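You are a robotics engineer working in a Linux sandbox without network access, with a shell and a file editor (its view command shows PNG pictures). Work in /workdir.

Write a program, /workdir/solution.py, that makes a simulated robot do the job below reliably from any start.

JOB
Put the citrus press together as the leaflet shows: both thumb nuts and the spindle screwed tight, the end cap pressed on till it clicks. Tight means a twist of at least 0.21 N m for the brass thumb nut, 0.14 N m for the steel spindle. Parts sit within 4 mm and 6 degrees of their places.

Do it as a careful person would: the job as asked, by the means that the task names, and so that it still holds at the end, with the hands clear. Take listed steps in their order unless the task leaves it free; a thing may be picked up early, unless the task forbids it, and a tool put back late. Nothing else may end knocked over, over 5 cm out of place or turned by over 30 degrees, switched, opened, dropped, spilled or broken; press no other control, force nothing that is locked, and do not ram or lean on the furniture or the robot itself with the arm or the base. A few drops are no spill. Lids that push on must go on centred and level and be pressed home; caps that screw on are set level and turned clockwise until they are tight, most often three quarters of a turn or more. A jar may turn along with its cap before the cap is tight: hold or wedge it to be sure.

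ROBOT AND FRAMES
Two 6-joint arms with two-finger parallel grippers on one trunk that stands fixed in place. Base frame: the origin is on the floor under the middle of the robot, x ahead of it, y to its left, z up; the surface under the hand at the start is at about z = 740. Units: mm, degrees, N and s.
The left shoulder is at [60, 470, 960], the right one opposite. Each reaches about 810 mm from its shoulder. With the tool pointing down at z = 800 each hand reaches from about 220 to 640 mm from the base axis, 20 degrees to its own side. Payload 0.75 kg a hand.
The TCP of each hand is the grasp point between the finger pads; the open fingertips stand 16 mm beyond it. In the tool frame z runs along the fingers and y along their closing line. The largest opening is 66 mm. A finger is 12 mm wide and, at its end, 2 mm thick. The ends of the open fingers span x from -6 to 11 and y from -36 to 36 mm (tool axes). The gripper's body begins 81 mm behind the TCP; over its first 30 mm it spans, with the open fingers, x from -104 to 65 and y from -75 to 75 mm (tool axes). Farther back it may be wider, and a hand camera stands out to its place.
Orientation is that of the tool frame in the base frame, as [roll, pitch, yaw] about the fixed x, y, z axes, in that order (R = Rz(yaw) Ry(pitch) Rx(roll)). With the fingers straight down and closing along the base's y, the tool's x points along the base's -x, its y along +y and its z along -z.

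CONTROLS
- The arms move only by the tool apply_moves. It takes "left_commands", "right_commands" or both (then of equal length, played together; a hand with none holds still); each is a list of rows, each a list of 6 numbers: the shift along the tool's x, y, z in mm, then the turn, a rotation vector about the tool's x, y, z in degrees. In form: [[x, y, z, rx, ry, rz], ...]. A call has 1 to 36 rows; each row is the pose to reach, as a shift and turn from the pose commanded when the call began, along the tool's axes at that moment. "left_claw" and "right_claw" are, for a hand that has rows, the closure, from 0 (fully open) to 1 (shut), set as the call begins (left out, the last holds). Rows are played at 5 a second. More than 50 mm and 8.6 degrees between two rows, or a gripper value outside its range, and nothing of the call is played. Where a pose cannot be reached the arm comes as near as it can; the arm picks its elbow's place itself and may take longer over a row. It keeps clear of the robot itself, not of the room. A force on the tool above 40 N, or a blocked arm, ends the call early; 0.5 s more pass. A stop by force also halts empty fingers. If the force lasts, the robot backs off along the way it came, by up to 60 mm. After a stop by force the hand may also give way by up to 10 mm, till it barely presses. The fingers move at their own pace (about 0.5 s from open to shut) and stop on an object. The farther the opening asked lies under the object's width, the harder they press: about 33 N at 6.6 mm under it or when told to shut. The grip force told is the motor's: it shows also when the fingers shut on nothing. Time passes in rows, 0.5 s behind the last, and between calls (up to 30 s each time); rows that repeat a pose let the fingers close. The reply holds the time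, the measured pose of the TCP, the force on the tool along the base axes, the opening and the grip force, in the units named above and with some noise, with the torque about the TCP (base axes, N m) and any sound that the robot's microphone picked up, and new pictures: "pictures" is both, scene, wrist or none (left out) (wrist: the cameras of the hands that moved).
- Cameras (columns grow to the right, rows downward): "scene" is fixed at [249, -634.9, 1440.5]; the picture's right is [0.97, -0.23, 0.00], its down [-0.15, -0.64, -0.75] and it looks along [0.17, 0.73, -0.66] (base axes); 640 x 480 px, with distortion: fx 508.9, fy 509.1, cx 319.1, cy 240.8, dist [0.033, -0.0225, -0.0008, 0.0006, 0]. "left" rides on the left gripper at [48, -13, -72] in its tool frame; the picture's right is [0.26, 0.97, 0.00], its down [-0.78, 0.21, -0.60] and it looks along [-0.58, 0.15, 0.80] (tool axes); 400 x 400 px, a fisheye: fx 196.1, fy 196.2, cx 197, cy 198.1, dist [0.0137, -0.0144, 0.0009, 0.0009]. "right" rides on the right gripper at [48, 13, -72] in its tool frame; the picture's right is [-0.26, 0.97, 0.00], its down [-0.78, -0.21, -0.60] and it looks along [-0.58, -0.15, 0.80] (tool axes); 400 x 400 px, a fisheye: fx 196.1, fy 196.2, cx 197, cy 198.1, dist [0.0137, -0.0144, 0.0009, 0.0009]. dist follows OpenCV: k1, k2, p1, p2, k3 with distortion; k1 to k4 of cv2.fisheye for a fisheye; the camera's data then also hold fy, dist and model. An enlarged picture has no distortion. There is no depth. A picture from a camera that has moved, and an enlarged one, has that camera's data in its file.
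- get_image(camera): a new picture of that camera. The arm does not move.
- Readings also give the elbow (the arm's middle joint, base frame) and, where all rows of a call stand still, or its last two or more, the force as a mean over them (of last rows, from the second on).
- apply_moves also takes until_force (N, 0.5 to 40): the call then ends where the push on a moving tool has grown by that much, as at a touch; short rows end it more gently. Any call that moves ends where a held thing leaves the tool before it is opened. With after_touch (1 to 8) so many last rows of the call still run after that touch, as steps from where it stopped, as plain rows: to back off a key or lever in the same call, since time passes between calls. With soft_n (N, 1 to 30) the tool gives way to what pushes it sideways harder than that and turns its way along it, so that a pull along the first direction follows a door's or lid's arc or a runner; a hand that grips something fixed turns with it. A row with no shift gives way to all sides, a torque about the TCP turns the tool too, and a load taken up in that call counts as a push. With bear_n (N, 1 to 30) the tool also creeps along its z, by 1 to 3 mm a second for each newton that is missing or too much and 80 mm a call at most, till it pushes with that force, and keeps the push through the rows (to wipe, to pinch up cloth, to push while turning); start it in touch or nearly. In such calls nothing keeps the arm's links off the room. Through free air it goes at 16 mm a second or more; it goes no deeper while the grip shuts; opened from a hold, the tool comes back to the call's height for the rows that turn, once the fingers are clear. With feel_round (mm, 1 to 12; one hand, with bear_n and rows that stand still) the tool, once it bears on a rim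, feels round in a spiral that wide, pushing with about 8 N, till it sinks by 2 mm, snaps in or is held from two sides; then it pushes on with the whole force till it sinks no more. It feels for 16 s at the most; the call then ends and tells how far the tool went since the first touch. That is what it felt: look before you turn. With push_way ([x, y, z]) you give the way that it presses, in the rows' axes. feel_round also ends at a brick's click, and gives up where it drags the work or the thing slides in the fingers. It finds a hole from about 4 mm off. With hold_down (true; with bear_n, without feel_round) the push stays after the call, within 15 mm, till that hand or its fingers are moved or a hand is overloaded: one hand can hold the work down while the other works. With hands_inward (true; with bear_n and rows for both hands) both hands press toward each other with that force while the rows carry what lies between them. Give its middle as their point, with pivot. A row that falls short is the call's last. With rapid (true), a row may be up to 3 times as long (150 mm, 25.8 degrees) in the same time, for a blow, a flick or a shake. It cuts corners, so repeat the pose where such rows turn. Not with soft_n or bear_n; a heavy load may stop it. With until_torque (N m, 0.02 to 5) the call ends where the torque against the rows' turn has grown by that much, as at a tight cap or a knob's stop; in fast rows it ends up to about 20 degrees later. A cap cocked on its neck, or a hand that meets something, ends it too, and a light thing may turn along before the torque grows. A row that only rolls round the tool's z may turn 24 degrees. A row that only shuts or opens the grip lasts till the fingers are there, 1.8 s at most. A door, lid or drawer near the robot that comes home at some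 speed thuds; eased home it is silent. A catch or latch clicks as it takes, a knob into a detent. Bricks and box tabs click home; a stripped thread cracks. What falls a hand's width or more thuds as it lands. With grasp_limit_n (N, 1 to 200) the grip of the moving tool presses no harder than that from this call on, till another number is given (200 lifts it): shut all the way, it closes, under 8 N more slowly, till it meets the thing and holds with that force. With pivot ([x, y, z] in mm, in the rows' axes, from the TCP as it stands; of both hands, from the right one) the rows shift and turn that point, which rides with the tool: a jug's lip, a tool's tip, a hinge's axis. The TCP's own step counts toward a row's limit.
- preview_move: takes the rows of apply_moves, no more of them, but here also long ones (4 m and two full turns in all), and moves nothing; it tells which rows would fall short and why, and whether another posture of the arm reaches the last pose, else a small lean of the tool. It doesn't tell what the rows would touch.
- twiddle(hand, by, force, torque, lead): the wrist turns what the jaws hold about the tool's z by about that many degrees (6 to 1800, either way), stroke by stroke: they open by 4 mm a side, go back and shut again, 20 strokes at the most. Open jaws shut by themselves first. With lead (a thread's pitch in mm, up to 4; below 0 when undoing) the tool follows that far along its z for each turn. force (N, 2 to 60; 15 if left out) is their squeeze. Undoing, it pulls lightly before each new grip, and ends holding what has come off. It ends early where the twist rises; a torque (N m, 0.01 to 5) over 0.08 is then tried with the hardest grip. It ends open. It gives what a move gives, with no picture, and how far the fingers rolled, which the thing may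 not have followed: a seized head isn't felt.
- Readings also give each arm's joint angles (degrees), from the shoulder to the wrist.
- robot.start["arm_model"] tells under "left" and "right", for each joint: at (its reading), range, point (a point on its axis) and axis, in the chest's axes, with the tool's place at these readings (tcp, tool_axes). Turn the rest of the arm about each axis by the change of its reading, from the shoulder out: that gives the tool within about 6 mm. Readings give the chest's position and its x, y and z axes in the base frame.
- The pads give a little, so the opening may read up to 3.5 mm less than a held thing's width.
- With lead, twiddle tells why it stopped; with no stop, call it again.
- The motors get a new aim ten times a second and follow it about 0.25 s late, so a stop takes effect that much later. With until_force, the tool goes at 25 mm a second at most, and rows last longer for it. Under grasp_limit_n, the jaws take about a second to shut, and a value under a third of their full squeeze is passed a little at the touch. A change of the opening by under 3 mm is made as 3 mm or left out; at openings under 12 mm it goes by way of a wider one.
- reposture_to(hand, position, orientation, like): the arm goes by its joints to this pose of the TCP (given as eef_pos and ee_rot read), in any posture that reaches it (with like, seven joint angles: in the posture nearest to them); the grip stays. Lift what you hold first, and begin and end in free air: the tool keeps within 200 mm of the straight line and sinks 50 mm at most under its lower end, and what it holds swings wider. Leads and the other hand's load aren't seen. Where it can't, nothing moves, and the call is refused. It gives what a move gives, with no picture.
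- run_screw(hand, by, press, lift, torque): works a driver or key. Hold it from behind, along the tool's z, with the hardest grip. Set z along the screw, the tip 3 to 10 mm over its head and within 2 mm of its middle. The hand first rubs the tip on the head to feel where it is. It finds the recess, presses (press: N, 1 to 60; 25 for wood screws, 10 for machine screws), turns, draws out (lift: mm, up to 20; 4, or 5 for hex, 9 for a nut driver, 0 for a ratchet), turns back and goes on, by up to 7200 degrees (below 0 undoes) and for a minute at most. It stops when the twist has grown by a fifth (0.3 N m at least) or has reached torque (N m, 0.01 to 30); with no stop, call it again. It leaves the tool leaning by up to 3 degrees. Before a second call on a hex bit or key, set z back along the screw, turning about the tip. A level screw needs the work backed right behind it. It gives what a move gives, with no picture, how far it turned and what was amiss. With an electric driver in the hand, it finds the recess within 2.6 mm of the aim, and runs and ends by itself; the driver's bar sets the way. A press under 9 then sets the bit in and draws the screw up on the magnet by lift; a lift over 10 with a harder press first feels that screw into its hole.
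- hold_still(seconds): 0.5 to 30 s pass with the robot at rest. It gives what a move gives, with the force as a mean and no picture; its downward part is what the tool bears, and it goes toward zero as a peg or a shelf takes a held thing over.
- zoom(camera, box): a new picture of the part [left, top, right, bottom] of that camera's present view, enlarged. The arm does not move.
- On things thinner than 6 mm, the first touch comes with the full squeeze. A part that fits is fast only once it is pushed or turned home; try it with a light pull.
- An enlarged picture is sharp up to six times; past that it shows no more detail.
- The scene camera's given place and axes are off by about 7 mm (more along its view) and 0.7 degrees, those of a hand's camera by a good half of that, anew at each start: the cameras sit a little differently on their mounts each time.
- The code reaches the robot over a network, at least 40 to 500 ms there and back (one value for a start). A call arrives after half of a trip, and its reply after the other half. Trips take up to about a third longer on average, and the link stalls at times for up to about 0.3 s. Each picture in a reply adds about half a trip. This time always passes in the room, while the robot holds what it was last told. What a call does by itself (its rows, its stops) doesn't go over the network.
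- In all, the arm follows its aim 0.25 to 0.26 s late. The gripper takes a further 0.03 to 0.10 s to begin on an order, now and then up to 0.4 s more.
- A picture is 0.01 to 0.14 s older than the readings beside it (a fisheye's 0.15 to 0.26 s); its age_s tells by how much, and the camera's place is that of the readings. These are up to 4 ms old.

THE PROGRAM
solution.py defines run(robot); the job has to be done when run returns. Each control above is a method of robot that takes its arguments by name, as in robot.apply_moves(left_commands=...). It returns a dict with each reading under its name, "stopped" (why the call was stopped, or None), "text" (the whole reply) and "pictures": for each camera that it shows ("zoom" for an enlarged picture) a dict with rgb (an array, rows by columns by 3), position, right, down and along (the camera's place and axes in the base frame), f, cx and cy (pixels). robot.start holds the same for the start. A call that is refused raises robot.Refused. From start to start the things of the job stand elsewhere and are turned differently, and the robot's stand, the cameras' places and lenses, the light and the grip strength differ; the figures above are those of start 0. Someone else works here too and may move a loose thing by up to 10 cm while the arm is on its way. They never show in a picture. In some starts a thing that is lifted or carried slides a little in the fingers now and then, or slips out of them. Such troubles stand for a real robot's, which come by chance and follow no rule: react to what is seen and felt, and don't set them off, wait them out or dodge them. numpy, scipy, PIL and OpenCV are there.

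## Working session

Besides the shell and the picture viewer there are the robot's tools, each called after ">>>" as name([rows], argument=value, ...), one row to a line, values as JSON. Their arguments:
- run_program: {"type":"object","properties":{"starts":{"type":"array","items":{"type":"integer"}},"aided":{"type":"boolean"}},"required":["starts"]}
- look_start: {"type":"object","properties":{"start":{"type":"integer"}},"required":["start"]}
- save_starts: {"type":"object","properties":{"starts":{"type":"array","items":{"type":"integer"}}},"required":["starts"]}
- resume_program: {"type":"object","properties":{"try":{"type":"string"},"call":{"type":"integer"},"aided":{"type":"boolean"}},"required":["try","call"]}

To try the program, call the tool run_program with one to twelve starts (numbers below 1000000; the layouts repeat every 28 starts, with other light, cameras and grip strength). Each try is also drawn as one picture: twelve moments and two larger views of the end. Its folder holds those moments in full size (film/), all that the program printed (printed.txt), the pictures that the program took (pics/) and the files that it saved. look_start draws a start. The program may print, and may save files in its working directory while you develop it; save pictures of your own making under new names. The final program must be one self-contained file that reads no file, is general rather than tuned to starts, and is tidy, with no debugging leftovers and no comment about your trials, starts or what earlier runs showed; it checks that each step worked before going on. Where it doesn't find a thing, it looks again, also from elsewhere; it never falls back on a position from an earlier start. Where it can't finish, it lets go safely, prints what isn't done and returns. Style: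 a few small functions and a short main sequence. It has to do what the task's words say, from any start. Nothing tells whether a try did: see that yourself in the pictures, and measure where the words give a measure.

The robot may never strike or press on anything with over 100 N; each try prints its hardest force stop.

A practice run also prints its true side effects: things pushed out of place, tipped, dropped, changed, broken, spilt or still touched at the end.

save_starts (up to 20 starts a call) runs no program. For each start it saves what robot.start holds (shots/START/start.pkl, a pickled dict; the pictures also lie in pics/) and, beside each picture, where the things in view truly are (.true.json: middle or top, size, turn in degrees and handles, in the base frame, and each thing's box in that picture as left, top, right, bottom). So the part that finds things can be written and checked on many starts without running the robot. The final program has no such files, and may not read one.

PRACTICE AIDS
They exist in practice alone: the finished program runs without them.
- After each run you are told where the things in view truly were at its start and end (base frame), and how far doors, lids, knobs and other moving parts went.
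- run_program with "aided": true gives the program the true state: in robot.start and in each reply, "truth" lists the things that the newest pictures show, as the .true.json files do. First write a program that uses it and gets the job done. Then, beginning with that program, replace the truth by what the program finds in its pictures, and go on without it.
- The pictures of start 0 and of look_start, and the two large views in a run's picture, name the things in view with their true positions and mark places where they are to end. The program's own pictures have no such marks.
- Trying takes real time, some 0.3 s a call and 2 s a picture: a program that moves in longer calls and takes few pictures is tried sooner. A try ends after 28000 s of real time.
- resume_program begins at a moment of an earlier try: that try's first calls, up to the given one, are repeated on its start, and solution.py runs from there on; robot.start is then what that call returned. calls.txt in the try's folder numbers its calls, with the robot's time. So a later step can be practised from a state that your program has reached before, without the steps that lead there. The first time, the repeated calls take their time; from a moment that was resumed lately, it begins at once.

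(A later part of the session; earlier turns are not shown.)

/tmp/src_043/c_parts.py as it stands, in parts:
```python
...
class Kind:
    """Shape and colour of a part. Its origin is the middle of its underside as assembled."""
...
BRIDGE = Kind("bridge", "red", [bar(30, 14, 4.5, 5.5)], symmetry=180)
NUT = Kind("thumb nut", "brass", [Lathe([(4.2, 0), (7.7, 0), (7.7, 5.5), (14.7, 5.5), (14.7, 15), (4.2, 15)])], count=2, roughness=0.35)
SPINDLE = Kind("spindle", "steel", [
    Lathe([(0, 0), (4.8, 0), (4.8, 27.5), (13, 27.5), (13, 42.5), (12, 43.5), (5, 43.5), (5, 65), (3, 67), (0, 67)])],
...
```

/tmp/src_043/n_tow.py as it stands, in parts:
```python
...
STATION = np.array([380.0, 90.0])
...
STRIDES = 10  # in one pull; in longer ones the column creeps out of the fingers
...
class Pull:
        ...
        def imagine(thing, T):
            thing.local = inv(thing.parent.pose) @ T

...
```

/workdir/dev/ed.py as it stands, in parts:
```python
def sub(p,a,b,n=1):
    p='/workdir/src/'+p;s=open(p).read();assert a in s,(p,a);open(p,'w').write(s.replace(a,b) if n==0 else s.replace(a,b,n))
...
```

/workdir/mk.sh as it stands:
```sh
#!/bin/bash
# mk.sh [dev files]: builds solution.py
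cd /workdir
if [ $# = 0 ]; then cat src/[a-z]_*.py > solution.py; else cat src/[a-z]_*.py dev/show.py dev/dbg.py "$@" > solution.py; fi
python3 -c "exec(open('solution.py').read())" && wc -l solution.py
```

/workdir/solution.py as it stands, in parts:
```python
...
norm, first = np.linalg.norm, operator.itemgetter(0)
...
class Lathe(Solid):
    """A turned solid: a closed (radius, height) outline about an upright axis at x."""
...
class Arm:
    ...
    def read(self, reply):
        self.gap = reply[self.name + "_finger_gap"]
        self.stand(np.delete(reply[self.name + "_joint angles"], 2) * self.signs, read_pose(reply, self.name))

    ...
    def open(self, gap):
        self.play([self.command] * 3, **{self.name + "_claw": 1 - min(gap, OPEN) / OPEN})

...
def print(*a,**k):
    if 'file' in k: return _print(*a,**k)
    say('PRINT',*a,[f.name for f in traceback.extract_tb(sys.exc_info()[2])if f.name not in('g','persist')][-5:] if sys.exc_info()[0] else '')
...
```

```bash
cd /workdir; cat src/k_survey.py src/o_fitting.py src/p_screwing.py
```

```text
# ---------------------------------------------------------------- getting to know the table

# Where the left hand looks from; the right hand's places are their mirror images.
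OUTLOOKS = [((380, 120, 1090), -20, 5), ((540, 110, 1070), -35, 25), ((570, 330, 1090), -10, 15), ((340, 330, 1120), 0, 0)]
BASE_LOOKS = [((330, 130, 1070), 80), ((380, 260, 1050), 170), ((450, 300, 1060), -70)]
TILE = 200


def tiles(arm, area):
    """Views of those squares of the area that lie well before the arm's camera."""
    counts = np.ceil(np.ptp(area, axis=0) / TILE).astype(int)
    half, views = np.ptp(area, axis=0) / counts / 2, []
    eye, ahead = Camera(arm).pose[:3, 3], Camera(arm).pose[:3, 2] + arm.pose[:3, 2]
    for middle in grid(*[np.linspace(a + h, b - h, n) for (a, b), h, n in zip(area.T, half, counts)], [TABLE]):
        if angle(middle - eye, ahead) < 40 and norm(middle - eye) < 580:
            views.append(arm.zoom(middle + grid(*[(-h - 15, h + 15) for h in half], (0, 50))))
    return [view for view in views if view]


def red_patches(views):
    """Rough poses for the base: those of the widest red patches, without what hangs on to them."""
    red = np.uint8(colour_map({view: view.uncovered([]) for view in views}, "red", WHOLE_TABLE, 15) > 0.45)
    depth = cv2.distanceTransform(cv2.morphologyEx(red, cv2.MORPH_CLOSE, np.ones((7, 7))), cv2.DIST_L2, 5)
    cores = cv2.findContours(np.uint8(depth > 0.62 * depth.max()), cv2.RETR_EXTERNAL, cv2.CHAIN_APPROX_SIMPLE)[0]
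    return [shift(*np.multiply(middle[::-1], CELL) + WHOLE_TABLE[0], TABLE) @ about("z", 90 * (wide > high) - turn)
            for middle, (wide, high), turn in map(cv2.minAreaRect, sorted(cores, key=cv2.contourArea)[:-3:-1])]


def sight_base(view, T, others):
    """Fits the base near T, however far off it truly is along the line of sight."""
    for (tilt, turn), far in itertools.product(((3, 0), (6, 0), (4, 90)), (1, 0.88, 1.13, 0.77)):
        expected, doubt = inv(view.camera.pose) @ T @ about("z", turn), spread(8, (tilt, tilt, 6))
        expected[:3, 3] *= far
        doubt[:3, :3] += np.outer(*[0.05 * inv(expected)[:3, 3]] * 2)
        seen = fit(view, BASE, expected, doubt, others, 12)
        if seen and seen.found > 0.68 and seen.count > 250:
            return seen
    return None


def lock_on(arm):
    """Finds the base with a camera whose own pose may still be off by some degrees, and ties the two together."""
    world = arm.world
    for T in red_patches(tiles(arm, WHOLE_TABLE)):
        view = arm.zoom(carry(T, 1.15 * np.vstack(BASE.outlines)))
        if seen := view and sight_base(view, T, [thing for thing in world.things if thing.parent is world.base]):
            T = view.camera.pose @ seen.pose
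            if world.base is None:
                world.base = Thing(BASE)
                world.settle(world.base, shift(*T[:2, 3], TABLE) @ about("z", heading(T[:2, 0])), 100, 20)
            half_turn = about("z", 180 * (world.base.pose[:3, 0] @ T[:3, 0] < 0))
            weight = transfer(half_turn) @ seen.weight @ transfer(half_turn)
            world.belief.measure(view.camera, world.base, seen.pose @ half_turn, weight)
            return True
    return False


def sees_base(arm, tries):
    return arm.world.refine(arm.zoom(arm.world.base.middle + 140 * BALL), arm.world.base, 0.64, tries)


def find_base(world):
    """Looks with both cameras where the base is."""
    if not any([sees_base(arm, 30) for arm in world.arms]):
        world.settle(world.base, world.base.pose, 40, 20)
        if not any([lock_on(arm) or sees_base(arm, 60) for arm in world.arms]):
            raise Trouble("the base was not found")


def calibrate(arm):
    """Looks at the base from all round, which shows how far the arm's joints are off."""
    world, mirror, seen = arm.world, np.array([1, arm.side, 1]), int(lock_on(arm))
    for k, (place, spin) in itertools.product((0, 1, -0.5), BASE_LOOKS):
        place, spin = np.add(place, (-30 * k, -40 * k, 20 * abs(k))) * mirror, (spin - 40 * k) * arm.side
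        travel(arm, facing(arm, place, world.base.middle if world.base else MIDDLE, [spin]))
        seen += seen and sees_base(arm, 20) or lock_on(arm)
        if seen == 4:
            return
    if seen < 2:
        raise Trouble("the base was not found")


def overview(arm):
    """Views of the arm's side of the table from above, from somewhat other places each time."""
    world, views = arm.world, []
    aside = about("z", 137 * world.rounds)[:3, 0] * 35 * bool(world.rounds)
    for place, yaw, tilt in OUTLOOKS:
        T = leaning((place + aside) * [1, arm.side, 1], yaw * arm.side, tilt)
        with contextlib.suppress(Trouble):
            travel(arm, postures(arm.side, T)[0])
        sees_base(arm, 4)
        views += tiles(arm, WHOLE_TABLE)
    arm.wood = wood_tint([view.image for view in views])
    stand_by(arm)
    return views


def missing(world):
    kinds = [thing.kind for thing in world.things]
    return [kind for kind in LOOSE for _ in range(kind.count - kinds.count(kind))]


def search(world, views, area):
    """Adds to the known things those missing ones that the views show in the area."""
    for odd, enough in ((world.rounds > 0, 1.28), (True, 1.1), (True, 0.98 - 0.04 * world.leeway)):
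        for merit, kind, T in candidates(dict.fromkeys(missing(world)), views, area, world.things, odd):
            if merit > enough and kind in missing(world) and not clashes(kind, T, world.things):
                thing = Thing(kind)
                world.settle(thing, T)
                for view in best_views(views, thing.middle, 3):
                    world.refine(view, thing)


def tabletop(world, views):
    """The table before the leaflet. Its edges lie beyond the things' middles, where it gets darker most steeply."""
    light = colour_map({view: view.uncovered([]) for view in views}, "table", WHOLE_TABLE, 0)
    middles = (np.array([thing.middle[:2] for thing in world.things]) - WHOLE_TABLE[0]) / CELL
    low, high = np.clip([middles.min(0), middles.max(0)], 4, np.subtract(light.shape, 5)).astype(int)
    rise_x = np.median((light[4:] - light[:-4])[:, low[1]:high[1]], 1)
    rise_y = np.median((light[:, 4:] - light[:, :-4])[low[0]:high[0]], 0)
    near, right, left = rise_x[:low[0]].argmax(), rise_y[:low[1]].argmax(), high[1] + rise_y[high[1] - 2:].argmin() - 2
    (near, right), (_, left) = (np.array([(near, right), (near, left)]) + 2) * CELL + WHOLE_TABLE[0]
    return Hull(grid((near, LEAFLET), (right, left)))


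def survey(world):
    for arm in world.arms:
        arm.follow(sweep(arm.side, [arm.joints, arm.joints - [0, 12, 0, 0, 0, 0]]))
    for arm in world.arms:
        stand_by(arm)
    views = []
    for arm in world.arms:
        calibrate(arm)
        views += overview(arm)
    search(world, views, WHOLE_TABLE)
    world.tabletop = tabletop(world, views)
    if missing(world):
        look_round(world)


def look_round(world):
    """Checks that the loose things still are where they were, and searches for those that are not."""
    world.rounds += 1
    views = [view for arm in world.arms for view in overview(arm)]
    for thing in world.loose():
        world.settle(thing, thing.pose, 1, 1)
        if sum(bool(world.refine(view, thing, 0.5)) for view in best_views(views, thing.middle, 5)) < 2:
            world.lose(thing)
    search(world, views, WHOLE_TABLE)


# ---------------------------------------------------------------- fitting the parts

# A part's place in the press: how far toward a column, the height of its underside, the heights at
# which it may catch on its way down, and how far it slides by itself where the hand cannot follow.
Place = namedtuple("Place", "kind x seat gates slide", defaults=[0])
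DOWN_A_COLUMN = (TIP, 206.5)
ROOMY = (BEAKER, CONE, SIEVE, REAMER)  # these have play in their seats, and a push would shove them aside


def frame_at(world, place, height):
    return world.base.pose @ shift(place.x, 0, height)


def fetch(world, place, height):
    """Gets the part into a hand, above its place. Gives that arm."""
    for _ in range(8):
        things = [thing for thing in world.loose() if thing.kind is place.kind]
        if not things:
            raise Trouble(f"the {place.kind.name} was not found")
        for arm in world.arms:
            attend(arm, place.gates[0])
        astray = [thing for thing in things if clearance(thing.middle[:2], BASE, world.base.pose) < 0]
        move, final = next_move(world, astray or things, frame_at(world, place, height))
        if final:
            pick(move)
            travel(move.arm, move.place.above)
            attend(move.arm.other, place.gates[0])
            confirm(move.arm, move.thing)
            watch(move.arm)
            if abs(angle(move.thing.local[:3, 2], -UP) - move.hold.tilt) > 14:
                raise Trouble(f"the {place.kind.name} has turned in the fingers")
            return move.arm
        set_down(move)
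    raise Trouble(f"the {place.kind.name} did not get to its place")


def wiggle(arm, goal, radius):
    """Rubs the held thing lightly round in a spiral, out and in again, and then pushes it on to goal."""
    turns, light = np.arange(1, 37), raised(goal, max(offset(arm.held, goal)[1] - 4, 0))
    radii = radius * np.minimum(np.minimum(turns / 18, 1), (36 - turns) / 3)
    arm.go(*[tool_for(arm, light @ shift(r * np.cos(a), r * np.sin(a)) @ about("z", r * np.sin(0.37 * a)))
             for r, a in zip(radii, turns * np.pi / 4)], step=8, touching=True)
    arm.go(tool_for(arm, goal), step=3, touching=True)


def pass_gate(arm, place, gate):
    """Lowers the held thing past a height where it may catch."""
    thing, at = arm.held, functools.partial(frame_at, arm.world, place)
    threaded, deep = gate != place.gates[0], max(gate - 7, place.seat - 2)
    arm.go(tool_for(arm, at(gate + 7)), step=12, touching=threaded)
    for attempt in range(4):
        watch(arm)
        align(arm, at(gate + 4), 1)
        arm.go(tool_for(arm, at(deep)), step=3, touching=True)
        if offset(thing, at(gate))[1] > -2.5:
            wiggle(arm, at(deep), (3.5 if thing.kind.radius > 28 else 2) + attempt / 2)
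        watch(arm)
        sideways, height, tilt = offset(thing, at(gate))
        if sideways < 4 and height < (-2.5 if tilt < 5 else -5):
            return
        arm.go(tool_for(arm, at(gate + 7)), step=3, touching=True)
        arm.let_slide(50)
        sees(arm, thing)
    raise Trouble(f"the {thing.kind.name} does not go in")


def seated(world, thing, place):
    sideways, height, tilt = offset(thing, frame_at(world, place, place.seat))
    return thing.kind is place.kind and sideways < 3.5 and -12 < height < 3 and tilt < 5


def looks_seated(world, thing, place):
    """Whether the pictures show a part no worse in its place than where its edges were fitted."""
    views = [view for arm in world.arms if (view := arm.zoom(thing.middle + (thing.kind.bounds.radius + 20) * BALL))]
    others = [other for other in world.things if other is not thing]
    there, elsewhere = (support(views, thing.kind, T, spread(0.5, 0.5), others)
                        for T in (frame_at(world, place, place.seat), thing.pose))
    return there > max(elsewhere - 0.03, 0.6 * thing.kind.crispness)


def inspect(world, thing, place):
    """Checks with both cameras that a part sits in its place; if not, it counts as loose again."""
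    world.belief.attach(thing, world.base, spread(1, 1))
    for tries in (2, 16):
        world.mistrust(thing)
        found = [world.examine(arm, thing.middle, thing.kind.bounds.radius + 12, tries).get(thing) for arm in world.arms]
        if any(found) and seated(world, thing, place) or looks_seated(world, thing, place):
            sunk = any(found) and seated(world, thing, place) and thing.local[2, 3] < place.seat - 2
            thing.local = shift(place.x, 0, thing.local[2, 3] if sunk else place.seat)
            return world.belief.define(thing, spread(0.8, 0.7))
    world.belief.attach(thing, world.table, spread(1, 1))
    raise Trouble(f"the {thing.kind.name} does not sit in its place")


def release(arm, place):
    """Leaves the held part in the press, and checks how it sits."""
    world, thing = arm.world, arm.held
    world.belief.attach(thing, world.base, spread(1, 1.5))
    thing.local = raised(thing.local, -place.slide)
    let_go(arm)
    attend(arm, place.seat + place.kind.height / 2)
    return inspect(world, thing, place)


def search_press(world, place):
    """Looks whether a missing part has fallen into its place, or has caught on the way there."""
    thing, heights = Thing(place.kind), np.arange(place.seat - 2, place.gates[0] + 12, 16)
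    poses = [frame_at(world, place, height) for height in heights]
    views = [view for arm in world.arms for T in poses[::3]
             if (view := arm.zoom(carry(T, place.kind.bounds.middle + 16 * UP + (place.kind.bounds.radius + 35) * BALL)))]
    _, T = max((edge_vote(place.kind, T, views, world.things, np.arange(-8, 9, 2)) for T in poses), key=first)
    world.settle(thing, T)
    if len({view.camera.arm for view in views if world.refine(view, thing, 0.6, 8)}) < 2:
        world.lose(thing)


def put_in(world, place):
    """Fetches a part and lowers it into its place, unless it is there."""
    if place.kind in missing(world):
        for arm in world.arms:
            attend(arm, (place.seat + place.gates[0]) / 2)
        search_press(world, place)
    for thing in world.things:
        if seated(world, thing, place):
            return inspect(world, thing, place)
    lowest = place.seat + place.slide
    arm = fetch(world, place, lowest)
    for gate in place.gates:
        pass_gate(arm, place, gate)
    if offset(arm.held, frame_at(world, place, lowest))[1] > 12:
        arm.go(tool_for(arm, frame_at(world, place, lowest + 6)), step=12, touching=True, until_force=20)
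    push = 0 if place.slide or place.kind in ROOMY else 3
    arm.go(tool_for(arm, frame_at(world, place, lowest - push)), step=3, touching=True)
    watch(arm)
    if place.kind in ROOMY:
        align(arm, frame_at(world, place, lowest + 1), 1.2)
    return release(arm, place)


# ---------------------------------------------------------------- screwing and pressing

Thread = namedtuple("Thread", "pitch end torque")  # end is the height at which the part is screwed home
ROLL = 155  # how far the hand rolls to either side in a stroke
FREE_TWIST = 0.04  # what the wrist's own friction adds to the twist that is read
SNUG = 0.08  # the twist at which a light grip has done its part
UPRIGHT = {NUT: Hold(Grip(29.4, 6.5, ()), 0, 0), SPINDLE: Hold(Grip(26, 33, ()), 0, 0), CAP: Hold(Grip(0, 17, ()), 0, 0)}


def height_of(world, thing):
    """Looks how high a part stands in the press now, and whether the press has crept."""
    world.belief.loosen(world.base, spread((0.7, 0.7, 0), (0, 0, 0.4)))
    world.belief.loosen(thing, spread((0.2, 0.2, 1), 0.7))
    found = [world.examine(arm, thing.middle, thing.kind.bounds.radius + 15, 4).get(thing) for arm in world.arms]
    if not any(found):
        confirm(world.arms[1], thing)
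    return thing.local[2, 3]


def upright_over(arm, place, height):
    """The tool's pose on a part that stands straight at that height, rolled as the tool is now."""
    T = frame_at(arm.world, place, height) @ arm.hold.pose
    return T @ about("z", twist(T, arm.pose)[5])


def come_over(world, thing, place):
    """Brings the left hand, upright and open, just above a part in the press."""
    arm, hold = world.arms[0], UPRIGHT[place.kind]
    visit = visits(world, thing, frame_at(world, place, thing.local[2, 3] + 5))(arm, hold)
    if visit is None:
        raise Trouble(f"the hand cannot get over the {thing.kind.name}")
    attend(arm.other, place.seat)
    travel(arm, visit.above)
    arm.hold = hold
    arm.open(hold.opening)
    steer(arm, upright_over(arm, place, height_of(world, thing) + 14), 1.5)
    return arm


def roll(arm, by, gap, wait=4, **options):
    """Sets the fingers, waits so many rows, and rolls the hand. Gives the twist that is left on it."""
    turns = np.r_[np.zeros(wait), np.linspace(0, by, int(abs(by) / 22) + 2)[1:], by, by]
    rows = {arm.name + "_commands": [[0, 0, 0, 0, 0, float(turn)] for turn in turns], arm.name + "_claw": 1 - gap / OPEN}
    reply = arm.act("apply_moves", arm.command + [0, 0, 0, 0, 0, by], **rows, **options)
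    if reply["stopped"]:
        raise Trouble(reply["stopped"])
    return reply[arm.name + "_ft_torque"][2] - FREE_TWIST


def run_down(arm, free):
    """One stroke with a light grip: fast for so many free degrees, then in steps. Tells whether the part got snug."""
    twist_left = roll(arm, np.clip(free, 2, ROLL - arm.command[5]), 0, grasp_limit_n=15)
    while arm.command[5] < ROLL - 10 and twist_left < SNUG:
        twist_left = roll(arm, 20, 0, 0)
    return twist_left >= SNUG


def nip_up(arm, torque):
    """Turns on in small steps with the whole grip, up to that torque or till the fingers slip.
    Gives the most twist that was reached."""
    twists, gap = [roll(arm, 2, 0, 6, grasp_limit_n=200)], arm.gap
    while len(twists) < 25 and max(twists) < torque and arm.gap > gap - 1 and twists[-1] > max(twists) - 0.16:
        twists.append(roll(arm, 2 if twists[-1] > torque / 3 else 4, 0, 0))
    return max(twists)


def screw_on(world, place, thread):
    """Puts a part on its thread, screws it down stroke by stroke, then tight with something to spare.
    Where the fingers slip before that, it settles for less to spare."""
    thing = put_in(world, place)
    arm, snug, twists = come_over(world, thing, place), False, []
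    for _ in range(22):
        roll(arm, -ROLL - arm.command[5], arm.hold.opening)
        left = height_of(world, thing) - thread.end
        home = snug and left < 1.5
        steer(arm, upright_over(arm, place, thread.end + left) @ shift(-PAD[0, 3] * home), 1.2, step=8)
        if home:
            twists.append(nip_up(arm, thread.torque + 0.11))
            if max(twists) > thread.torque + max(0.14 - 0.03 * len(twists), 0.02):
                let_go(arm)
                attend(arm, thread.end)
                return inspect(world, thing, place._replace(seat=thread.end))
            snug = twists[-1] > 2 * SNUG
        else:
            snug = run_down(arm, 360 * (left - 0.5) / thread.pitch) or left < 0.3
            thing.local = raised(thing.local, -np.clip(left, 0, thread.pitch * ROLL / 180))
    raise Trouble(f"the {thing.kind.name} does not get tight")


def press_on(world, place):
    """Puts a part in its place and pushes on it with the shut fingertips, ever harder, till it clicks."""
    thing = put_in(world, place)
    arm = come_over(world, thing, place)
    arm.open(0)
    steer(arm, upright_over(arm, place, height_of(world, thing) + 3), 1, 6)
    for push in (12, 18, 24, 30):
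        arm.act("apply_moves", left_commands=[[0] * 6] * 12, bear_n=push)
        if clicked := "snap" in world.heard or "click" in world.heard:
            break
    arm.act("apply_moves", left_commands=[[0, 0, -back, 0, 0, 0] for back in range(6, 40 + push, 6)])
    arm.open(OPEN)
    attend(arm, place.seat)
    inspect(world, thing, place)
    if not clicked:
        raise Trouble(f"the {thing.kind.name} did not click")
```

```bash
cd /workdir; grep -l "crack" runs/0[34]*/dbg.txt | head; sleep 500; cat /tmp/dA.txt /tmp/dB.txt | cut -c1-170; ./mk.sh; python3 -m pyflakes solution.py 2>&1 | head; awk 'length>130' solution.py | wc -l; grep -n -i "debug\|dbg\|trial\|start [0-9]\|open(\"" solution.py | head; ls /workdir
```

```text
042_start83 plate:l brack:l nut:l TOWl TOWl plate:r TOWl | 66 s | sieve:r reame:r plate:r spind:r OK 106 s
042_start80 sprin:l cone:r nut:l handw:l TOWl TOWl TOWl | 53 s | OK 71 s
042_start77 plate:l brack:l TOWl brack:l bridg:l TOWl | 52 s | brack:l cone:r reame:r sprin:r spind:r OK 91 s
042_start74 plate:l beake:l brack:l dish:l TOWl reame:r cap:r brack:l TOWl TOWl | 161 s | beake:l sleev:r brack:r cone:r sieve:r sprin:r handw:r OK 198 s
042_start82 plate:l handw:l brack:l TOWl dish:l TOWl handw:l TOWl | 103 s | sleev:r cone:r reame:r sprin:r spind:r OK 139 s
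042_start79 bridg:l sleev:l cap:l sieve:r nut:l brack:l dish:l TOWl sleev:l brack:l TOWl brack:l TOWl | 141 s | brack:l plate:l OK 162 s
042_start75 bridg:l cap:r nut:l TOWl TOWl TOWl | 54 s | OK 70 s
042_start73 nut:l handw:l TOWl cap:l TOWl | 54 s | cone:r sieve:l reame:r OK 85 s
2336 solution.py
python3.13: No module named pyflakes
1
dev
dl.sh
mk.sh
mont.py
pics
runs
shots
sm.py
solution.py
src
start0
tab.py
v
```

```bash
cd /workdir; awk 'length>126 {print FILENAME": "FNR": "length}' src/*.py; python3 - <<'EOF'
import ast,re,collections
s=open('/workdir/solution.py').read();t=ast.parse(s)
words=collections.Counter(re.findall(r'[A-Za-z_]\w*',s))
for n in ast.walk(t):
    if isinstance(n,(ast.FunctionDef,ast.ClassDef)) and words[n.name]<2 and not n.name.startswith('__'): print('unused',n.name)
    if isinstance(n,ast.FunctionDef):
        if n.end_lineno-n.lineno>28: print('long',n.name,n.end_lineno-n.lineno)
        st={x.id for x in ast.walk(n) if isinstance(x,ast.Name) and isinstance(x.ctx,ast.Store)}|{a.arg for a in n.args.args}
        ld={x.id for x in ast.walk(n) if isinstance(x,ast.Name) and isinstance(x.ctx,ast.Load)}
        for u in st-ld-{'_','self'}: print('unused var',n.name,u)
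for n in t.body:
    if isinstance(n,ast.Assign):
        for x in ast.walk(n):
            if isinstance(x,ast.Name) and isinstance(x.ctx,ast.Store) and words[x.id]<2: print('unused const',x.id)
import builtins
g={};exec(s,g)
import symtable
def walk(tb):
    for y in tb.get_symbols():
        if y.is_global() and y.is_referenced() and y.get_name() not in g and not hasattr(builtins,y.get_name()): print('undefined',tb.get_name(),y.get_name())
    for c in tb.get_children(): walk(c)
walk(symtable.symtable(s,'x','exec'))
EOF
cat src/n_tow.py | sed -n 28,150p
```

```text
src/c_parts.py: 83: 127
src/c_parts.py: 85: 136
src/f_pictures.py: 231: 128
src/h_search.py: 39: 128
src/h_search.py: 75: 130
src/l_grasps.py: 19: 130
src/n_tow.py: 50: 130
src/q_main.py: 29: 127
unused run
unused var edges eye
undefined top y
undefined top solid
undefined top kind
undefined top grips

class Pull:
    """A straight pull on one column that brings the base within reach."""

    def __init__(self, world, x, way):
        self.world, self.x, self.way, self.trail = world, x, way, [world.base.pose]
        while not within_reach(self.trail[-1], 12) and len(self.trail) < FARTHEST:
            self.trail.append(trailed(self.trail[-1], x, STRIDE * way))
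        self.outlines = [Hull(carry(T, BASE.outlines[0])[:, :2]) for T in self.trail]
        self.arm, self.hand, self.hold, self.visit = None, [], None, None

    def nearest(self, thing, T, strides=FARTHEST):
        """How near the base comes to a thing at T, less what is allowed for its straying."""
        points = carry(T, thing.kind.skin[::3])[:, :2]
        gaps = [outline.beyond(points).min() for outline in self.outlines[:strides + 2]]
        return min(gap - min(10 + k, 22, gaps[0] - 3 + k / 2) for k, gap in enumerate(gaps)) + 7 * self.world.leeway

    def cost(self):
        hit = [thing.kind for thing in self.world.things if thing.kind is not BASE and self.nearest(thing, thing.pose) < 0]
        overhang = self.world.tabletop.beyond(self.outlines[-1].corners).max()
        if RACK in hit or overhang > 15 or not within_reach(self.trail[-1]):
            return np.inf
        return sum(3 if kind.symmetry else 1 for kind in hit) + len(self.trail) / 20 + norm(self.trail[-1][:2, 3] - STATION) / 120

    def find_grasp(self, arm):
        """Chooses how this hand takes the column, were the loose things out of the way."""
        base, gone, self.arm = self.world.base, dict.fromkeys(self.world.loose()), arm
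        frames = [base.pose @ shift(self.x) @ about("z", turn) for turn in range(0, 360, 15)]
        frames = [frame for frame in frames if angle(frame[:3, 0], -self.way) < (50 if arm.side > 0 else 120)]
        options = [(visit.cost + hold.cost, hold, visit) for hold in HOLDS[BASE]
                   if (visit := best_visit(Room(arm, gone), frames, hold, TIP - 15))]
        for strides, (_, self.hold, self.visit) in itertools.product((FARTHEST, STRIDES), sorted(options, key=first)):
            T, trail = self.visit.frame @ self.hold.pose, self.trail[1:strides + 1]
            down = straight(arm.side, self.visit.above, T)
            along = down and straight(arm.side, down[-1], shift(*self.way * STRIDE * (len(trail) - 0.1)) @ T, STRIDE)
            if along and all(Room(arm, {**gone, base: T}).gaps(q, self.hold.opening).min() > 0 for q, T in zip(along, trail)):
                empty = Room(arm, dict.fromkeys(self.world.things))
                self.hand = [(q, min(empty.gaps(q, self.hold.opening).min() - 1, 3)) for q in down[-6:] + along]
                return True
        return False

    def blocked_by(self, thing, T, strides=FARTHEST):
        room = Room(self.arm, {**dict.fromkeys(self.world.things), thing: T})
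        return self.nearest(thing, T, strides) < 0 or any(
            room.gaps(q, self.hold.opening).min() < wanted for q, wanted in self.hand[:strides + 7])

    def cuts_off(self, thing, T, stray=0):
        """Whether no hand may get at a thing at T, once the base is that near the end of its way."""
        ends = [shift(*off) @ self.trail[-1] for off in np.unique(stray * BALL[[0, 1, 3, 4]], axis=0)]
        return not all(reachable(self.world, thing, T, end) for end in ends)

    def set_aside(self, thing, strides, stray=0, kept_free=()):
        """A move that takes a thing out of the way of so many strides, if there is one; if possible
        to where it stays within reach even when the base strays."""
        free = (T for T in spots(self.world, thing, [*self.outlines[:strides + 2:3], *kept_free])
                if norm((T - thing.pose)[:2, 3]) > 20 and not self.blocked_by(thing, T, strides))
        moves = (move for move in moves_to(self.world, thing, free) if not self.cuts_off(thing, move.place.frame, stray))
        makeshift = None
        for move in itertools.islice(moves, 20):
            if not self.cuts_off(thing, move.place.frame, STRAY):
                return move
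            makeshift = makeshift or move
        return makeshift

    def make_room(self, thing):
        """Moves that take smaller things off a spot where this one would be out of the way."""
        small = [other for other in self.world.loose() if other.kind.radius < thing.kind.radius / 2]
        with self.world.without(small):
            move = self.set_aside(thing, STRIDES)
        if move:
            spot = Hull(np.vstack([carry(move.place.frame, thing.kind.bounds.corners) + 12 * way for way in BALL])[:, :2])
            yield from (self.set_aside(other, STRIDES, 0, [spot]) for other in small
                        if spot.beyond(carry(other.pose, other.kind.skin)[:, :2]).min() < 8)

    def blockers(self, strides=STRIDES):
        things = sorted(self.world.loose(), key=lambda thing: (not thing.kind.symmetry, -thing.middle[2]))
        return [thing for thing in things if self.blocked_by(thing, thing.pose, strides)]

    def stranded(self, stray=0):
        """The things beside its way that the pull may put out of reach."""
        return (thing for thing in self.world.loose() if not self.blocked_by(thing, thing.pose)
                and self.cuts_off(thing, thing.pose, stray) and reachable(self.world, thing, thing.pose, None))

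    def preparations(self):
        """Moves that make ready for the pull, the most needed first; None for each that cannot be made."""
        for strides in (FARTHEST, STRIDES):
            yield from (self.set_aside(thing, strides) for thing in self.blockers(strides))
        for thing in self.blockers():
            yield from self.make_room(thing)
        for stray in () if self.blockers() else (0, STRAY):
            yield from (self.set_aside(thing, FARTHEST, stray) for thing in self.stranded(stray))

    def make_way(self, carry_out):
        """Has all set aside that has to go before the pull. Tells whether it can then begin."""
        for _ in range(12):
            if (move := next(filter(None, self.preparations()), None)) is None:
                break
            carry_out(move)
        return not self.blockers()

    def rehearse(self, arm):
        """Makes way and pulls in thought, and tells how that goes."""
        def imagine(thing, T):
            thing.local = inv(thing.parent.pose) @ T

        world, pull, prospect = self.world, self, HOPELESS
        places = {thing: thing.local for thing in world.things}
        while pull.find_grasp(arm) and pull.make_way(lambda move: imagine(move.thing, move.place.frame)):
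            if not pull.blockers(FARTHEST):
                prospect = CUTS_OFF if any(pull.stranded()) else SMOOTH
                break
            imagine(world.base, pull.trail[STRIDES])
            pull, prospect = Pull(world, self.x, self.way), GETS_STUCK
        for thing, local in places.items():
            thing.local = local
        return prospect


def choose_pull(world):
    """The handiest of the pulls with the best prospect."""
    home = heading(shoulder(1) - world.base.middle)
    pulls = [Pull(world, x, about("z", home + turn)[:3, 0]) for x in (-COLUMN, COLUMN) for turn in range(-40, 66, 7)]
    pulls, best, chosen = sorted((pull for pull in pulls if pull.cost() < np.inf), key=Pull.cost), HOPELESS, None
```

```bash
cd /workdir; python3 - <<'EOF'
exec(open('dev/ed.py').read())
sub('n_tow.py',"imagine(world.base, pull.trail[STRIDES])","imagine(world.base, pull.trail[:STRIDES + 1][-1])")
sub('c_parts.py','NUT = Kind("thumb nut", "brass", [Lathe(','NUT = Kind("thumb nut", "brass", [\n    Lathe(')
sub('n_tow.py','''        return sum(3 if kind.symmetry else 1 for kind in hit) + len(self.trail) / 20 + norm(self.trail[-1][:2, 3] - STATION) / 120''','''        clearing = sum(3 if kind.symmetry else 1 for kind in hit)
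        return clearing + len(self.trail) / 20 + norm(self.trail[-1][:2, 3] - STATION) / 120''')
sub('n_tow.py','''less what is allowed for its straying."""''','''less what is allowed for its straying; that shrinks with leeway."""''')
EOF
./mk.sh; cp solution.py /tmp/final_043.py; rm -rf /tmp/src_043f; cp -r src /tmp/src_043f; cat /tmp/dA.txt /tmp/dB.txt | grep -vc " OK "; cat /tmp/dA.txt /tmp/dB.txt | wc -l; timeout 300 python3 dev/dry.py 042_start72
```

```text
2338 solution.py
0
10
042_start72 plate:l sleev:l TOWl TOWl | 57 s | beake:r cone:r reame:r sprin:r OK 111 s
```

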